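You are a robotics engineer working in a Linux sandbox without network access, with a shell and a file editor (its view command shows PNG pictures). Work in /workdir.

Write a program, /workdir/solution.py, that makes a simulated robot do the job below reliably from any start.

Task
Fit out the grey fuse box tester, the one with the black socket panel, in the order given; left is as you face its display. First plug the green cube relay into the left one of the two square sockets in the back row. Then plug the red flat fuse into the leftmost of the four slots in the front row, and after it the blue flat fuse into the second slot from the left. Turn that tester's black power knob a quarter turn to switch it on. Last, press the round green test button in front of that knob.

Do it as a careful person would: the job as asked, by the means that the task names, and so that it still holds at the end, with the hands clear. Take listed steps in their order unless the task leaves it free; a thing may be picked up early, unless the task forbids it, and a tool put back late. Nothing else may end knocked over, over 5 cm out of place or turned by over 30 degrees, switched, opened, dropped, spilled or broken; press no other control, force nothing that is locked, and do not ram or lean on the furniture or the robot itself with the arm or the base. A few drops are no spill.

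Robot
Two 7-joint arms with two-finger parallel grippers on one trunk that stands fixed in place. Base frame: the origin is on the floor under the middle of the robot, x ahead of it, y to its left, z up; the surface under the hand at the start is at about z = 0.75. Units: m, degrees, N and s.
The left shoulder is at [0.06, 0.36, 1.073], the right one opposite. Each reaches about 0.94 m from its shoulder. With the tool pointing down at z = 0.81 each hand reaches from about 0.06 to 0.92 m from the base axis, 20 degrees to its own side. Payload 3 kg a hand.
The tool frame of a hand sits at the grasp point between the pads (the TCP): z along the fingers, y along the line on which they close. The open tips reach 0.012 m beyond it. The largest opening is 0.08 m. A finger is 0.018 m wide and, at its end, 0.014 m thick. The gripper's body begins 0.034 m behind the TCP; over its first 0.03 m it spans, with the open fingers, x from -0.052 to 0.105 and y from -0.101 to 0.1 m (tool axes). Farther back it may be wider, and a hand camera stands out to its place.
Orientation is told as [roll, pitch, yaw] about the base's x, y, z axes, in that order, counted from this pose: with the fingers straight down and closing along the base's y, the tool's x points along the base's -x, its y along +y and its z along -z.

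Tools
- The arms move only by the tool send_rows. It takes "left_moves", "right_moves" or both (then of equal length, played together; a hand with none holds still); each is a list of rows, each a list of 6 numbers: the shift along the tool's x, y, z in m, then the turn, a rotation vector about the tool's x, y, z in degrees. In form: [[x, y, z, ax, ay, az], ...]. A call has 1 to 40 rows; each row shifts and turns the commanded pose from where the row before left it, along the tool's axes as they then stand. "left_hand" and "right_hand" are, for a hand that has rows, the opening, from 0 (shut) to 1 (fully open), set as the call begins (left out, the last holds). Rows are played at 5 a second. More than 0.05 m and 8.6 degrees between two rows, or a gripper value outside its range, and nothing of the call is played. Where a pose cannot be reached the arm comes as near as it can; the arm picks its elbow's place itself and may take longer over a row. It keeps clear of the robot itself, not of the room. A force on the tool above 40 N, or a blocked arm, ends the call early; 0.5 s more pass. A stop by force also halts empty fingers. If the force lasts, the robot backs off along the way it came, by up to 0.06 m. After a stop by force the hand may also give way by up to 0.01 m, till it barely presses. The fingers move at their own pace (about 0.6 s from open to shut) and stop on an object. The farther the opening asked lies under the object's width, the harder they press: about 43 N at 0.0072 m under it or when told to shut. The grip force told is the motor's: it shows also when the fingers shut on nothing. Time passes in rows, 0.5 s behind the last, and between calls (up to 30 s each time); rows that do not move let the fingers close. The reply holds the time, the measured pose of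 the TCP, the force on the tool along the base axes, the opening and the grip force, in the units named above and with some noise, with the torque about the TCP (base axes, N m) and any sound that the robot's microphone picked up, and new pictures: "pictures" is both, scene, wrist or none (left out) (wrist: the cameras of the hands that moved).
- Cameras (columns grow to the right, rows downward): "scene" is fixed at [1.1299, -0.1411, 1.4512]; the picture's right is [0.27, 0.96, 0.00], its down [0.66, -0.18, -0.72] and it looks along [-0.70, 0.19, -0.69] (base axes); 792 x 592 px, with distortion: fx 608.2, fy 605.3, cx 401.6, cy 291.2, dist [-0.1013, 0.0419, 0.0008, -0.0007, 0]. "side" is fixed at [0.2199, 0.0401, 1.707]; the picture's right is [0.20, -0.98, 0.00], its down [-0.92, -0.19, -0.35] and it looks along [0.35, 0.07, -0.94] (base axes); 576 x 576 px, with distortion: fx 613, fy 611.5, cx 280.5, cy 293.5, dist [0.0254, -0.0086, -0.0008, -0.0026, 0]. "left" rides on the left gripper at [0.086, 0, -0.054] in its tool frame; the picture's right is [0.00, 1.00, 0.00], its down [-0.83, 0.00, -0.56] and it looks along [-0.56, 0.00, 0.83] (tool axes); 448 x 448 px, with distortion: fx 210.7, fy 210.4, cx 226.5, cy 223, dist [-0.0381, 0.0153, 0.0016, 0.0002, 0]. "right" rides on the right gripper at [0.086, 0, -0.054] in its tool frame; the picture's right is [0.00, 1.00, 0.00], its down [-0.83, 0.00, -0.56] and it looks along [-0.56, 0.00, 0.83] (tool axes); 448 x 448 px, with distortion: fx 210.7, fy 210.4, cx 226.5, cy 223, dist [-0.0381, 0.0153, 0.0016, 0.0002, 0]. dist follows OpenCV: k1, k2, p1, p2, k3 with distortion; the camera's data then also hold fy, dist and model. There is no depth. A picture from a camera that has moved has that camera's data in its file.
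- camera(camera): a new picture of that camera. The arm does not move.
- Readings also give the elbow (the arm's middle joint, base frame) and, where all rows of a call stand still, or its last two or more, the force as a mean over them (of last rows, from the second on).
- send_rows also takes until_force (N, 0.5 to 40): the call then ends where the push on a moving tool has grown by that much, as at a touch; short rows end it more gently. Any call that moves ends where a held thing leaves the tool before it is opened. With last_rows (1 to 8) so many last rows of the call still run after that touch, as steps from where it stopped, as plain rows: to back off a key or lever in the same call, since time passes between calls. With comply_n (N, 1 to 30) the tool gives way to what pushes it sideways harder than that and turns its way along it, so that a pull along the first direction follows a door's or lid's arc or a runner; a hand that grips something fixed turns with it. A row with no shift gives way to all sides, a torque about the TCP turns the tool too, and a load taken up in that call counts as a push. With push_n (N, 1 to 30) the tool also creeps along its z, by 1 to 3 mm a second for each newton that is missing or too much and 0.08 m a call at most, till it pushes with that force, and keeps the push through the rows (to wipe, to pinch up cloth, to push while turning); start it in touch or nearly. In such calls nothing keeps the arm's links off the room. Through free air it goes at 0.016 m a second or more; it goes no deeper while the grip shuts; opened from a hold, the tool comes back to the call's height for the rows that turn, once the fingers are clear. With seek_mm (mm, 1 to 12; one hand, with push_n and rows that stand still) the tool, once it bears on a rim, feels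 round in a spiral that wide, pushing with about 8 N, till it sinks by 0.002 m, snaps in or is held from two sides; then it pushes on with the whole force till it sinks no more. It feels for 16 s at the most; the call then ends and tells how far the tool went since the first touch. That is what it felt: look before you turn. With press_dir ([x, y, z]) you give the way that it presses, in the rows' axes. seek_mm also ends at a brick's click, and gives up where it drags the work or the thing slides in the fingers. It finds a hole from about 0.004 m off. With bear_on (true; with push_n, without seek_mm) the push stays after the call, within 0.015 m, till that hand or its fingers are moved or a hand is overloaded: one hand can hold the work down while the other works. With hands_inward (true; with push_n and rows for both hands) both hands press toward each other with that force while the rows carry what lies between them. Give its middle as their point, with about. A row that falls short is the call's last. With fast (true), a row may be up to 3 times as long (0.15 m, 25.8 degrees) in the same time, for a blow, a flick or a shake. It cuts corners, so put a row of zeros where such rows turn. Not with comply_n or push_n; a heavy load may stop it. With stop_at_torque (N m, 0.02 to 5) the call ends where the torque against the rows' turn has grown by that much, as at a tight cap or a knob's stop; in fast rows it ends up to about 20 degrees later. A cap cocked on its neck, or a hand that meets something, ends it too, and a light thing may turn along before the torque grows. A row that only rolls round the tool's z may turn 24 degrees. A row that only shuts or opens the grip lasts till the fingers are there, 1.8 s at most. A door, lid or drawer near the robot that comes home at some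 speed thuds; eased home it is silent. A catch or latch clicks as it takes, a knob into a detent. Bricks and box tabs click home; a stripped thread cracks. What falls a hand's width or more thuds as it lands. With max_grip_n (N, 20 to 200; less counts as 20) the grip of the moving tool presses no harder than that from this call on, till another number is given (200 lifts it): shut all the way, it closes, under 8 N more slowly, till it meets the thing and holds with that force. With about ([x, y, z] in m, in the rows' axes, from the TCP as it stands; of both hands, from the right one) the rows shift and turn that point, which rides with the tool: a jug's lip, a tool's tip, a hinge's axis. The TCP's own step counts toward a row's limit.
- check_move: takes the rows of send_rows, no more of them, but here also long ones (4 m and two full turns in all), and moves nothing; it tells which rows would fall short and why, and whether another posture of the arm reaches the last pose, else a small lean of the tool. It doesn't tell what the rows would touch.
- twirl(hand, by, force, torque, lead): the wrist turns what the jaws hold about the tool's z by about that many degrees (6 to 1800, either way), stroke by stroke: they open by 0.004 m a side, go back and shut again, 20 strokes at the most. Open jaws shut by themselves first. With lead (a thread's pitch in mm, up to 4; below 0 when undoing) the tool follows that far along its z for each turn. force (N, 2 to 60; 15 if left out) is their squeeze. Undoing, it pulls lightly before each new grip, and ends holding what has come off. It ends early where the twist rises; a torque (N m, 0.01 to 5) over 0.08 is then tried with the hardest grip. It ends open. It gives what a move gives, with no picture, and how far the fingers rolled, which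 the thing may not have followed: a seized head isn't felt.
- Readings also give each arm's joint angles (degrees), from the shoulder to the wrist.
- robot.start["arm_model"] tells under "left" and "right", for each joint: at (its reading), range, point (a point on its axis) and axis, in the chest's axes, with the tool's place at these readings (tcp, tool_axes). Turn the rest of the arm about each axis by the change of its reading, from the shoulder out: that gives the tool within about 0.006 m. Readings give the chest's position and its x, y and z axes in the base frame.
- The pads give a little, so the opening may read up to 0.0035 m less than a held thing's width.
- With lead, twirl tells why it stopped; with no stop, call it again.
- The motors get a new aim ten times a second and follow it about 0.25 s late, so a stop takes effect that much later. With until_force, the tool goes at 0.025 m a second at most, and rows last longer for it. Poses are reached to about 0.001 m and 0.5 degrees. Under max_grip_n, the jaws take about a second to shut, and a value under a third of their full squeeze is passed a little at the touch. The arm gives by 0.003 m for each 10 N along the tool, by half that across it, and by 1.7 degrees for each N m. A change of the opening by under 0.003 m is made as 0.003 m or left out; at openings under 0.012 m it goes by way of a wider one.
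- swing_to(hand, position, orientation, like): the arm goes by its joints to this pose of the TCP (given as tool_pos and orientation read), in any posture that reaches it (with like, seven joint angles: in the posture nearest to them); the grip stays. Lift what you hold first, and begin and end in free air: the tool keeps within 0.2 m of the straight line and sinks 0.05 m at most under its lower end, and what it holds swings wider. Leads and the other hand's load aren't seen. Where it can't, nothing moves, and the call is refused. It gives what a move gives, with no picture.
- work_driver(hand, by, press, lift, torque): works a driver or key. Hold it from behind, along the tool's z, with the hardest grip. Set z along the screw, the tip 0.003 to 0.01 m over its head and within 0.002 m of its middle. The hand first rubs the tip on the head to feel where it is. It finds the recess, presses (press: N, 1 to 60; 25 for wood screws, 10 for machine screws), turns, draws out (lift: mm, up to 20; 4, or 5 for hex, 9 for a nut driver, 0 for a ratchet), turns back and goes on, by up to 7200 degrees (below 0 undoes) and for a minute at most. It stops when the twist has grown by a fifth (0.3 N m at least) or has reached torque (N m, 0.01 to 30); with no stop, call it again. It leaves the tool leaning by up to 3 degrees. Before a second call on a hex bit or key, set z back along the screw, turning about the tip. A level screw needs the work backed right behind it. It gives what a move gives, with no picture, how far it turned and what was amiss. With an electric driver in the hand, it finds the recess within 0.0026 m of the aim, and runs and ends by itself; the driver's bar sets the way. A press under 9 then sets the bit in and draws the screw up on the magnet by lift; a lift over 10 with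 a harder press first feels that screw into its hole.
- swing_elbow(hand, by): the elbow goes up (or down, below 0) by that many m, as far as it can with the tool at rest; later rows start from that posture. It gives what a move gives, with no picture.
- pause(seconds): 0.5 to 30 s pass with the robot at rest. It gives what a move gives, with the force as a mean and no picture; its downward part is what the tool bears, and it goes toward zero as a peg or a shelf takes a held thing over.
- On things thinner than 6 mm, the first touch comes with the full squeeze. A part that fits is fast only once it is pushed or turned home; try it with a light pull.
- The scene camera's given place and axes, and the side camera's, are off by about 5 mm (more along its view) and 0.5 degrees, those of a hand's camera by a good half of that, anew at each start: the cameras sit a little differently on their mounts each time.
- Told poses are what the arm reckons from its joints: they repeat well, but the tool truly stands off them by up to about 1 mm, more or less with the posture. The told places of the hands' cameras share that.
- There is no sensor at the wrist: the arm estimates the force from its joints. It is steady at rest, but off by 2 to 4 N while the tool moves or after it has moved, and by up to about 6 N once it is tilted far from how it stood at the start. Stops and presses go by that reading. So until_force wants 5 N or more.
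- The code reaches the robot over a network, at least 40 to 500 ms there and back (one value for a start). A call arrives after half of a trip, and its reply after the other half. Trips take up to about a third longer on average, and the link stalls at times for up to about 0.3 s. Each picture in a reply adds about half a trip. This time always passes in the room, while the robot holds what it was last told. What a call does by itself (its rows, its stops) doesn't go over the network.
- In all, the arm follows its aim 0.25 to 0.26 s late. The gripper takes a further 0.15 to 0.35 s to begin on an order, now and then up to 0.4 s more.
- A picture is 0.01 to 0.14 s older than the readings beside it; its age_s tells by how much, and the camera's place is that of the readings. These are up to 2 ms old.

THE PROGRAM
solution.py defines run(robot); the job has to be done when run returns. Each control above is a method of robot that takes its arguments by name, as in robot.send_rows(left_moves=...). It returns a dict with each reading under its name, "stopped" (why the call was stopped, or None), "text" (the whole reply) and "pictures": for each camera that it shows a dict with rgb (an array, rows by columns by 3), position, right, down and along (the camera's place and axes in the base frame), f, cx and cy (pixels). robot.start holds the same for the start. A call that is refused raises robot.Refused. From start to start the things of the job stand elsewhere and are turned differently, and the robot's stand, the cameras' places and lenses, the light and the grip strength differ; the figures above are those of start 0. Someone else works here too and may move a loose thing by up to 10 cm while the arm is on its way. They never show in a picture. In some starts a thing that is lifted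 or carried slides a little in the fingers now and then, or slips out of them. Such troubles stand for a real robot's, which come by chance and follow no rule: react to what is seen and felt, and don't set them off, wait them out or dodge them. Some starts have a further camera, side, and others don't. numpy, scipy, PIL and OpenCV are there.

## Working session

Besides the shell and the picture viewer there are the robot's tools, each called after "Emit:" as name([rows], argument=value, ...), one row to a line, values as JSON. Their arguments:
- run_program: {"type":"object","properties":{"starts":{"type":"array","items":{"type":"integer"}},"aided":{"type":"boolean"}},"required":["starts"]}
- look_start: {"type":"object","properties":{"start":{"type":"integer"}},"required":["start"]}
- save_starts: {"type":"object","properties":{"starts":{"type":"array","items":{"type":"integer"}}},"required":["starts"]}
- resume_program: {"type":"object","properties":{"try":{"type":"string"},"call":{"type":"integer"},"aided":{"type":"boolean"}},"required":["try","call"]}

Start 0 reads:
t: 0.0
left_tool_pos: [0.5964, 0.2977, 1.1295]
left_orientation: [0.0, 0.0, 0.0]
left_contact_force: [0.0, 0.0, 0.0]
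left_moment: [0.0, 0.0, 0.0]
left_finger_gap: 0.08
left_gripper_force: 0.1
left_joint angles: [5.0, -3.5, 1.6, 113.9, 0.1, 69.5, 6.5]
left_elbow: [0.1228, 0.352, 1.3929]
right_tool_pos: [0.6494, -0.2438, 1.1013]
right_orientation: [0.0, 0.0, 0.0]
right_contact_force: [0.0, 0.0, 0.0]
right_moment: [0.0, 0.0, 0.0]
right_finger_gap: 0.08
right_gripper_force: 0.0
right_joint angles: [6.7, 8.0, 4.8, 103.8, -0.7, 68.2, 11.6]
right_elbow: [0.184, -0.3391, 1.3739]
chest position: [0.0, -0.0, 1.0731]
chest axes: [[1.0, 0.0, 0.0], [0.0, 1.0, 0.0], [0.0, 0.0, 1.0]]
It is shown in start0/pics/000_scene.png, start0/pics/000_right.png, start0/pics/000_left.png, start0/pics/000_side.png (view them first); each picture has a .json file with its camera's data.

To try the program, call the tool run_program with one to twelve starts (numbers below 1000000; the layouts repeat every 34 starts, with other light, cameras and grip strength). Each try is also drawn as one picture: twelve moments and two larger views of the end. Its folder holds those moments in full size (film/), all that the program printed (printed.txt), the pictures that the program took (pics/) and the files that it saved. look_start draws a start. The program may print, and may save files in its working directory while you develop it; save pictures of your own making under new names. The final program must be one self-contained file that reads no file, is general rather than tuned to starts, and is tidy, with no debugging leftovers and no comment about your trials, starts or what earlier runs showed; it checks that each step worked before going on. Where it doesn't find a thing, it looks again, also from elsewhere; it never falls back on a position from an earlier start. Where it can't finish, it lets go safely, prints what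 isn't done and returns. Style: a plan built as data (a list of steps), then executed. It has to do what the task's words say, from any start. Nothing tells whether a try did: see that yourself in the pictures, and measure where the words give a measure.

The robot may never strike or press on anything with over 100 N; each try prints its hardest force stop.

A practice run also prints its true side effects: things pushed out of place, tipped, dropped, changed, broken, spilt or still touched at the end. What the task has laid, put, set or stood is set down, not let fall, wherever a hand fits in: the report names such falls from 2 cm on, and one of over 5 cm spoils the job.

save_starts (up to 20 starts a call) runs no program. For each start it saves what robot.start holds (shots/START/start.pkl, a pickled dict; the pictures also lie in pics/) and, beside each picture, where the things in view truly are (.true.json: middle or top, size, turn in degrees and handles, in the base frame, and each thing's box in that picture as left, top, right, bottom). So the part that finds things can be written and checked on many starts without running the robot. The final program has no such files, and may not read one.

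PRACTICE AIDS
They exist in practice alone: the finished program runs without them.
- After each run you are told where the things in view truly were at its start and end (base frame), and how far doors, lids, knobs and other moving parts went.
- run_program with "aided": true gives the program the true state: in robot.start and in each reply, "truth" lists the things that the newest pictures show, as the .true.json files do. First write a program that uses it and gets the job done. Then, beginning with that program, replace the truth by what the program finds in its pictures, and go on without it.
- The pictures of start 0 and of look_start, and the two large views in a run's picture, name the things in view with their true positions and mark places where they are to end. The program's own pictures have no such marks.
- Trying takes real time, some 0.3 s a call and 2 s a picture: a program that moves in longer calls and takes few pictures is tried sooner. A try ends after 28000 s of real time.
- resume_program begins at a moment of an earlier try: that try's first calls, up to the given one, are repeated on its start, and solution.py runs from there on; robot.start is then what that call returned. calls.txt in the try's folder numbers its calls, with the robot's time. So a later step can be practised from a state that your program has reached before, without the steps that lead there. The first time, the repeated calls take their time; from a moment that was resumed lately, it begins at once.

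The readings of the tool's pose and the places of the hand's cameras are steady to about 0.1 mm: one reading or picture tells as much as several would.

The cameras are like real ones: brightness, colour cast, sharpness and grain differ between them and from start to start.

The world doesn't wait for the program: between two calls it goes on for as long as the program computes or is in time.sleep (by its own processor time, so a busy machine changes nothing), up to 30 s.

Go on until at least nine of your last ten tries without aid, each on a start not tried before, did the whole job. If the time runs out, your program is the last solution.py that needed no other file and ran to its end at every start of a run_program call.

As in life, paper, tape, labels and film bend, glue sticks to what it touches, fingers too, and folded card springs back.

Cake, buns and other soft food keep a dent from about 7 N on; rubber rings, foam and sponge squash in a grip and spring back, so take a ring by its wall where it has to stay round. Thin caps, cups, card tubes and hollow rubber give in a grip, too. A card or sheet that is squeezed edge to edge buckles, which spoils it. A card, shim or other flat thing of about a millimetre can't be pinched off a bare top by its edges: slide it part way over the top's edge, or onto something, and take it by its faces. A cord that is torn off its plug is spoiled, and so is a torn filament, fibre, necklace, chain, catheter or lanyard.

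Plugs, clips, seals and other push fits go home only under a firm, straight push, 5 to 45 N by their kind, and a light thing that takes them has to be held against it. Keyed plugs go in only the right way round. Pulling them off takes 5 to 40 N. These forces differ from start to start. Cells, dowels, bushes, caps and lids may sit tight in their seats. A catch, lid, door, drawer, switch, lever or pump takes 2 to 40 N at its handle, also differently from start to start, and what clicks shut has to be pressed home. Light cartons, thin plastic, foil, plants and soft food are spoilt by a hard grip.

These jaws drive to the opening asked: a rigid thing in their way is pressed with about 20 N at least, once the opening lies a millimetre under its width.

```bash
cd /workdir; ls -laR . | head -50; cat start0/pics/*.json; nproc; python3 -c "import cv2, scipy, numpy; print(cv2.__version__, scipy.__version__, numpy.__version__)"; pip list 2>/dev/null
```

```text
.:
total 16
drwxr-xr-x  4 agent agent 4096 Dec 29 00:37 .
drwxr-xr-x 22 root  root  4096 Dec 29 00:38 ..
drwxr-xr-x  2 agent agent 4096 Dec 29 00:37 pics
drwxr-xr-x  3 agent agent 4096 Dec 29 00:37 start0

./pics:
total 8
drwxr-xr-x 2 agent agent 4096 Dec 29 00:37 .
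drwxr-xr-x 4 agent agent 4096 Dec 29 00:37 ..

./start0:
total 12
drwxr-xr-x 3 agent agent 4096 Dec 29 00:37 .
drwxr-xr-x 4 agent agent 4096 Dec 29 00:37 ..
drwxr-xr-x 2 agent agent 4096 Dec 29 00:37 pics

./start0/pics:
total 1776
drwxr-xr-x 2 agent agent   4096 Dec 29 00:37 .
drwxr-xr-x 3 agent agent   4096 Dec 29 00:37 ..
-rw-r--r-- 1 agent agent    272 Jan  1  1970 000_left.json
-rw-r--r-- 1 agent agent 294555 Jan  1  1970 000_left.png
-rw-r--r-- 1 agent agent    275 Jan  1  1970 000_right.json
-rw-r--r-- 1 agent agent 276238 Jan  1  1970 000_right.png
-rw-r--r-- 1 agent agent    276 Jan  1  1970 000_scene.json
-rw-r--r-- 1 agent agent 744891 Jan  1  1970 000_scene.png
-rw-r--r-- 1 agent agent    277 Jan  1  1970 000_side.json
-rw-r--r-- 1 agent agent 472170 Jan  1  1970 000_side.png
{"position": [0.5101, 0.2981, 1.1835], "right": [0.0007, 1.0, -0.0012], "down": [0.8275, -0.0, 0.5615], "along": [0.5615, -0.0014, -0.8275], "f": 210.7, "cx": 226.5, "cy": 223.0, "fy": 210.4, "dist": [-0.0381, 0.0153, 0.0016, 0.0002, 0], "model": "radial", "age_s": 0.046}{"position": [0.5636, -0.2437, 1.1562], "right": [0.0005, 1.0, -0.0012], "down": [0.8277, 0.0002, 0.5612], "along": [0.5612, -0.0012, -0.8277], "f": 210.7, "cx": 226.5, "cy": 223.0, "fy": 210.4, "dist": [-0.0381, 0.0153, 0.0016, 0.0002, 0], "model": "radial", "age_s": 0.036}{"position": [1.1299, -0.1411, 1.4512], "right": [0.2673, 0.9636, 0.0], "down": [0.664, -0.1842, -0.7246], "along": [-0.6983, 0.1937, -0.6891], "f": 608.2, "cx": 401.6, "cy": 291.2, "fy": 605.3, "dist": [-0.1013, 0.0419, 0.0008, -0.0007, 0], "model": "radial", "age_s": 0.025}{"position": [0.2199, 0.0401, 1.707], "right": [0.1995, -0.9799, 0.0], "down": [-0.9165, -0.1866, -0.3539], "along": [0.3468, 0.0706, -0.9353], "f": 613.0, "cx": 280.5, "cy": 293.5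, "fy": 611.5, "dist": [0.0254, -0.0086, -0.0008, -0.0026, 0], "model": "radial", "age_s": 0.037}2
4.12.0 1.16.1 2.3.5
```

View /workdir/start0/pics/000_scene.png

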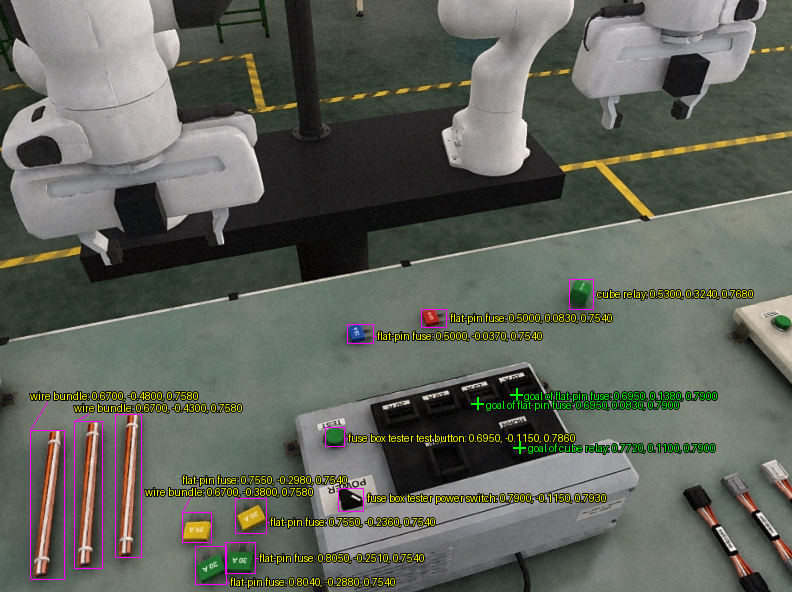

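View /workdir/start0/pics/000_right.png

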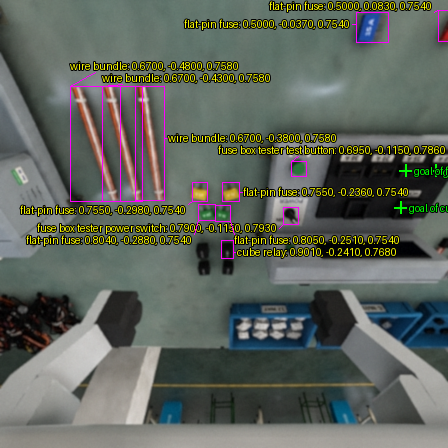

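View /workdir/start0/pics/000_left.png

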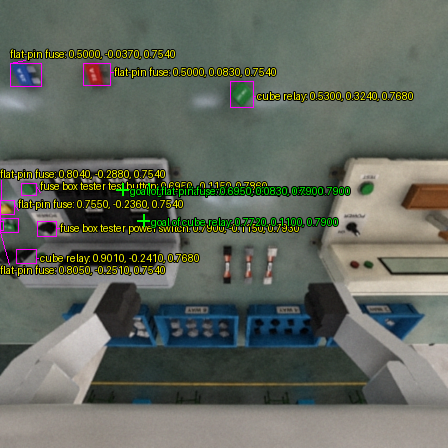

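View /workdir/start0/pics/000_side.png

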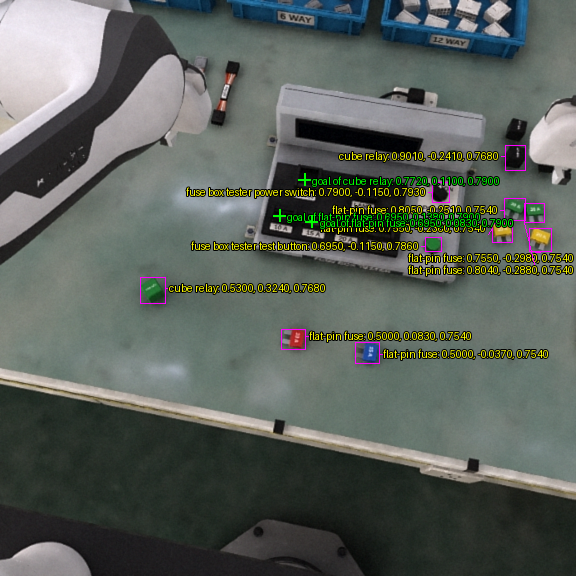

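Emit:
save_starts(starts=[0,1,2,3,4,5,6,7,8,9,10,11,12,13,14,15,16,17,18,19])

```text
shots/0: start.pkl, pics/000_scene.true.json, pics/000_right.true.json, pics/000_left.true.json, pics/000_side.true.json
shots/1: start.pkl, pics/000_scene.true.json, pics/000_right.true.json, pics/000_left.true.json, pics/000_side.true.json
shots/2: start.pkl, pics/000_scene.true.json, pics/000_right.true.json, pics/000_left.true.json, pics/000_side.true.json
shots/3: start.pkl, pics/000_scene.true.json, pics/000_right.true.json, pics/000_left.true.json, pics/000_side.true.json
shots/4: start.pkl, pics/000_scene.true.json, pics/000_right.true.json, pics/000_left.true.json, pics/000_side.true.json
shots/5: start.pkl, pics/000_scene.true.json, pics/000_right.true.json, pics/000_left.true.json, pics/000_side.true.json
shots/6: start.pkl, pics/000_scene.true.json, pics/000_right.true.json, pics/000_left.true.json, pics/000_side.true.json
shots/7: start.pkl, pics/000_scene.true.json, pics/000_right.true.json, pics/000_left.true.json, pics/000_side.true.json
shots/8: start.pkl, pics/000_scene.true.json, pics/000_right.true.json, pics/000_left.true.json, pics/000_side.true.json
shots/9: start.pkl, pics/000_scene.true.json, pics/000_right.true.json, pics/000_left.true.json, pics/000_side.true.json
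shots/10: start.pkl, pics/000_scene.true.json, pics/000_right.true.json, pics/000_left.true.json, pics/000_side.true.json
shots/11: start.pkl, pics/000_scene.true.json, pics/000_right.true.json, pics/000_left.true.json, pics/000_side.true.json
shots/12: start.pkl, pics/000_scene.true.json, pics/000_right.true.json, pics/000_left.true.json, pics/000_side.true.json
shots/13: start.pkl, pics/000_scene.true.json, pics/000_right.true.json, pics/000_left.true.json, pics/000_side.true.json
shots/14: start.pkl, pics/000_scene.true.json, pics/000_right.true.json, pics/000_left.true.json, pics/000_side.true.json
shots/15: start.pkl, pics/000_scene.true.json, pics/000_right.true.json, pics/000_left.true.json, pics/000_side.true.json
shots/16: start.pkl, pics/000_scene.true.json, pics/000_right.true.json, pics/000_left.true.json, pics/000_side.true.json
shots/17: start.pkl, pics/000_scene.true.json, pics/000_right.true.json, pics/000_left.true.json, pics/000_side.true.json
shots/18: start.pkl, pics/000_scene.true.json, pics/000_right.true.json, pics/000_left.true.json, pics/000_side.true.json
shots/19: start.pkl, pics/000_scene.true.json, pics/000_right.true.json, pics/000_left.true.json, pics/000_side.true.json
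```

```bash
cd /workdir; ls shots/0 shots/0/pics; cat shots/0/pics/000_scene.true.json; echo; python3 -c "
import pickle
s=pickle.load(open('shots/0/start.pkl','rb'))
for k,v in s.items():
    if k=='pictures':
        for c,p in v.items(): print(c,{a:(b if a!='rgb' else b.shape) for a,b in p.items()})
    else: print(k,repr(v))
"
```

```text
shots/0:
pics
start.pkl

shots/0/pics:
000_left.json
000_left.png
000_left.true.json
000_right.json
000_right.png
000_right.true.json
000_scene.json
000_scene.png
000_scene.true.json
000_side.json
000_side.png
000_side.true.json
{"time_s": 0.0, "things": [{"name": "cube relay", "centre": [0.53, 0.324, 0.768], "size": [0.028, 0.028, 0.036], "yaw": 135.0, "tilt": 0, "foot_top_z": [0.75, 0.786], "box": [569, 279, 593, 309]}, {"name": "fuse box tester horn relay socket", "top": [0.772, 0.11, 0.79], "size": [0.031, 0.031], "yaw": -90.0}, {"name": "flat-pin fuse", "centre": [0.5, 0.083, 0.754], "size": [0.029, 0.009, 0.034], "yaw": -180.0, "tilt": 90, "foot_top_z": [0.75, 0.759], "box": [421, 309, 446, 327]}, {"name": "fuse box tester ten-amp slot", "top": [0.695, 0.138, 0.79], "size": [0.032, 0.012], "yaw": -90.0}, {"name": "flat-pin fuse", "centre": [0.5, -0.037, 0.754], "size": [0.029, 0.009, 0.034], "yaw": -180.0, "tilt": 90, "foot_top_z": [0.75, 0.759], "box": [347, 324, 373, 343]}, {"name": "fuse box tester fifteen-amp slot", "top": [0.695, 0.083, 0.79], "size": [0.032, 0.012], "yaw": -90.0}, {"name": "fuse box tester power switch", "centre": [0.79, -0.115, 0.793], "handles": [[0.79, -0.115, 0.798]], "moves": "turns", "axis": [0.0, 0.0, -1.0], "pivot": [0.79, -0.115, 0.78], "now": 0.0, "shut_open": [0.0, 90.0], "box": [338, 488, 363, 511]}, {"name": "fuse box tester test button", "centre": [0.695, -0.115, 0.786], "handles": [[0.695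, -0.115, 0.791]], "moves": "slides", "axis": [0.0, 0.0, -1.0], "now": -0.0, "shut_open": [0.0, 0.005], "box": [325, 427, 344, 446]}, {"name": "flat-pin fuse", "centre": [0.755, -0.236, 0.754], "size": [0.029, 0.009, 0.034], "yaw": -74.0, "tilt": 90, "foot_top_z": [0.75, 0.759], "box": [235, 498, 266, 533]}, {"name": "flat-pin fuse", "centre": [0.755, -0.298, 0.754], "size": [0.029, 0.009, 0.034], "yaw": -103.0, "tilt": 90, "foot_top_z": [0.75, 0.759], "box": [182, 512, 211, 542]}, {"name": "wire bundle", "centre": [0.67, -0.38, 0.758], "size": [0.2, 0.016, 0.016], "yaw": 179.0, "tilt": 0, "foot_top_z": [0.75, 0.766], "box": [115, 414, 141, 557]}, {"name": "flat-pin fuse", "centre": [0.805, -0.251, 0.754], "size": [0.029, 0.009, 0.034], "yaw": -106.0, "tilt": 90, "foot_top_z": [0.75, 0.759], "box": [225, 542, 255, 573]}, {"name": "flat-pin fuse", "centre": [0.804, -0.288, 0.754], "size": [0.029, 0.009, 0.034], "yaw": -76.0, "tilt": 90, "foot_top_z": [0.75, 0.759], "box": [195, 546, 226, 584]}, {"name": "wire bundle", "centre": [0.67, -0.43, 0.758], "size": [0.2, 0.016, 0.016], "yaw": -179.0, "tilt": 0, "foot_top_z": [0.75, 0.766], "box": [74, 421, 102, 568]}, {"name": "cube relay", "centre": [0.901, -0.241, 0.768], "size": [0.028, 0.028, 0.036], "yaw": -179.0, "tilt": 0, "foot_top_z": [0.75, 0.786]}, {"name": "wire bundle", "centre": [0.67, -0.48, 0.758], "size": [0.2, 0.016, 0.016], "yaw": -179.0, "tilt": 0, "foot_top_z": [0.75, 0.766], "box": [30, 430, 64, 579]}]}
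stopped None
text 't: 0.0\nleft_tool_pos: [0.5964, 0.2977, 1.1295]\nleft_orientation: [0.0, 0.0, 0.0]\nleft_contact_force: [0.0, 0.0, 0.0]\nleft_moment: [0.0, 0.0, 0.0]\nleft_finger_gap: 0.08\nleft_gripper_force: 0.1\nleft_joint angles: [5.0, -3.5, 1.6, 113.9, 0.1, 69.5, 6.5]\nleft_elbow: [0.1228, 0.352, 1.3929]\nright_tool_pos: [0.6494, -0.2438, 1.1013]\nright_orientation: [0.0, 0.0, 0.0]\nright_contact_force: [0.0, 0.0, 0.0]\nright_moment: [0.0, 0.0, 0.0]\nright_finger_gap: 0.08\nright_gripper_force: 0.0\nright_joint angles: [6.7, 8.0, 4.8, 103.8, -0.7, 68.2, 11.6]\nright_elbow: [0.184, -0.3391, 1.3739]\nchest position: [0.0, -0.0, 1.0731]\nchest axes: [[1.0, 0.0, 0.0], [0.0, 1.0, 0.0], [0.0, 0.0, 1.0]]'
t 0.0
left_tool_pos [0.5964, 0.2977, 1.1295]
left_orientation [0.0, 0.0, 0.0]
left_contact_force [0.0, 0.0, 0.0]
left_moment [0.0, 0.0, 0.0]
left_finger_gap 0.08
left_gripper_force 0.1
left_joint angles [5.0, -3.5, 1.6, 113.9, 0.1, 69.5, 6.5]
left_elbow [0.1228, 0.352, 1.3929]
right_tool_pos [0.6494, -0.2438, 1.1013]
right_orientation [0.0, 0.0, 0.0]
right_contact_force [0.0, 0.0, 0.0]
right_moment [0.0, 0.0, 0.0]
right_finger_gap 0.08
right_gripper_force 0.0
right_joint angles [6.7, 8.0, 4.8, 103.8, -0.7, 68.2, 11.6]
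right_elbow [0.184, -0.3391, 1.3739]
chest position [0.0, -0.0, 1.0731]
chest axes [[1.0, 0.0, 0.0], [0.0, 1.0, 0.0], [0.0, 0.0, 1.0]]
scene {'position': array([ 1.1299, -0.1411,  1.4512]), 'right': array([0.2673, 0.9636, 0.    ]), 'down': array([ 0.664 , -0.1842, -0.7246]), 'along': array([-0.6983,  0.1937, -0.6891]), 'f': 608.2, 'cx': 401.6, 'cy': 291.2, 'fy': 605.3, 'dist': array([-0.1013,  0.0419,  0.0008, -0.0007,  0.    ]), 'model': 'radial', 'age_s': 0.025, 'rgb': (592, 792, 3)}
right {'position': array([ 0.5636, -0.2437,  1.1562]), 'right': array([ 5.0e-04,  1.0e+00, -1.2e-03]), 'down': array([8.277e-01, 2.000e-04, 5.612e-01]), 'along': array([ 0.5612, -0.0012, -0.8277]), 'f': 210.7, 'cx': 226.5, 'cy': 223.0, 'fy': 210.4, 'dist': array([-0.0381,  0.0153,  0.0016,  0.0002,  0.    ]), 'model': 'radial', 'age_s': 0.036, 'rgb': (448, 448, 3)}
left {'position': array([0.5101, 0.2981, 1.1835]), 'right': array([ 7.0e-04,  1.0e+00, -1.2e-03]), 'down': array([ 0.8275, -0.    ,  0.5615]), 'along': array([ 0.5615, -0.0014, -0.8275]), 'f': 210.7, 'cx': 226.5, 'cy': 223.0, 'fy': 210.4, 'dist': array([-0.0381,  0.0153,  0.0016,  0.0002,  0.    ]), 'model': 'radial', 'age_s': 0.046, 'rgb': (448, 448, 3)}
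side {'position': array([0.2199, 0.0401, 1.707 ]), 'right': array([ 0.1995, -0.9799,  0.    ]), 'down': array([-0.9165, -0.1866, -0.3539]), 'along': array([ 0.3468,  0.0706, -0.9353]), 'f': 613.0, 'cx': 280.5, 'cy': 293.5, 'fy': 611.5, 'dist': array([ 0.0254, -0.0086, -0.0008, -0.0026,  0.    ]), 'model': 'radial', 'age_s': 0.037, 'rgb': (576, 576, 3)}
arm_model {'left': {'at': [4.99, -3.46, 1.6, 113.92, 0.11, 69.52, 6.53], 'range': [[-164.0, 164.0], [-99.0, 99.0], [-164.0, 164.0], [6.0, 174.0], [-164.0, 164.0], [-33.0, 179.0], [-209.0, 119.0]], 'point': [[0.06, 0.36, 0.0], [0.06, 0.36, 0.0], [0.041, 0.3617, 0.3154], [0.1228, 0.3522, 0.3204], [0.5089, 0.3077, 0.2634], [0.5089, 0.3077, 0.2634], [0.5963, 0.2977, 0.1565]], 'axis': [[0.0, 0.0, -1.0], [0.0869, 0.9962, 0.0], [0.06, -0.0052, -0.9982], [0.1147, 0.9934, 0.0017], [-0.9308, 0.1069, 0.3496], [0.114, 0.9935, 0.0], [-0.0003, 0.0001, 1.0]], 'slides': [False, False, False, False, False, False, False], 'tcp': [0.5964, 0.2977, 0.0565], 'tool_axes': [[-1.0, 0.0002, -0.0003], [0.0002, 1.0, -0.0001], [0.0003, -0.0001, -1.0]]}, 'right': {'at': [6.66, 8.02, 4.77, 103.81, -0.72, 68.22, 11.65], 'range': [[-164.0, 164.0], [-99.0, 99.0], [-164.0, 164.0], [6.0, 174.0], [-164.0, 164.0], [-33.0, 179.0], [-209.0, 119.0]], 'point': [[0.06, -0.36, 0.0], [0.06, -0.36, 0.0], [0.1038, -0.3549, 0.3129], [0.1838, -0.3386, 0.3014], [0.5633, -0.2615, 0.2354], [0.5633, -0.2615, 0.2354], [0.6494, -0.2438, 0.1284]], 'axis': [[0.0, 0.0, 1.0], [-0.1159, 0.9933, 0.0], [0.1385, 0.0162, 0.9902], [-0.1972, 0.9803, 0.0116], [0.9094, 0.1873, -0.3713], [-0.2018, 0.9794, -0.0001], [-0.0002, -0.0001, -1.0]], 'slides': [False, False, False, False, False, False, False], 'tcp': [0.6494, -0.2438, 0.0284], 'tool_axes': [[-1.0, 0.0001, 0.0002], [0.0001, 1.0, -0.0001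], [-0.0002, -0.0001, -1.0]]}}
```

Emit:
save_starts(starts=[20,21,22,23,24,25,26,27,28,29,30,31,32,33,34,35,36,37,38,39])

```text
shots/20: start.pkl, pics/000_scene.true.json, pics/000_right.true.json, pics/000_left.true.json, pics/000_side.true.json
shots/21: start.pkl, pics/000_scene.true.json, pics/000_right.true.json, pics/000_left.true.json, pics/000_side.true.json
shots/22: start.pkl, pics/000_scene.true.json, pics/000_right.true.json, pics/000_left.true.json, pics/000_side.true.json
shots/23: start.pkl, pics/000_scene.true.json, pics/000_right.true.json, pics/000_left.true.json, pics/000_side.true.json
shots/24: start.pkl, pics/000_scene.true.json, pics/000_right.true.json, pics/000_left.true.json, pics/000_side.true.json
shots/25: start.pkl, pics/000_scene.true.json, pics/000_right.true.json, pics/000_left.true.json, pics/000_side.true.json
shots/26: start.pkl, pics/000_scene.true.json, pics/000_right.true.json, pics/000_left.true.json, pics/000_side.true.json
shots/27: start.pkl, pics/000_scene.true.json, pics/000_right.true.json, pics/000_left.true.json, pics/000_side.true.json
shots/28: start.pkl, pics/000_scene.true.json, pics/000_right.true.json, pics/000_left.true.json, pics/000_side.true.json
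shots/29: start.pkl, pics/000_scene.true.json, pics/000_right.true.json, pics/000_left.true.json, pics/000_side.true.json
shots/30: start.pkl, pics/000_scene.true.json, pics/000_right.true.json, pics/000_left.true.json, pics/000_side.true.json
shots/31: start.pkl, pics/000_scene.true.json, pics/000_right.true.json, pics/000_left.true.json, pics/000_side.true.json
shots/32: start.pkl, pics/000_scene.true.json, pics/000_right.true.json, pics/000_left.true.json, pics/000_side.true.json
shots/33: start.pkl, pics/000_scene.true.json, pics/000_right.true.json, pics/000_left.true.json, pics/000_side.true.json
shots/34: start.pkl, pics/000_scene.true.json, pics/000_right.true.json, pics/000_left.true.json, pics/000_side.true.json
shots/35: start.pkl, pics/000_scene.true.json, pics/000_right.true.json, pics/000_left.true.json, pics/000_side.true.json
shots/36: start.pkl, pics/000_scene.true.json, pics/000_right.true.json, pics/000_left.true.json, pics/000_side.true.json
shots/37: start.pkl, pics/000_scene.true.json, pics/000_right.true.json, pics/000_left.true.json, pics/000_side.true.json
shots/38: start.pkl, pics/000_scene.true.json, pics/000_right.true.json, pics/000_left.true.json, pics/000_side.true.json
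shots/39: start.pkl, pics/000_scene.true.json, pics/000_right.true.json, pics/000_left.true.json, pics/000_side.true.json
```

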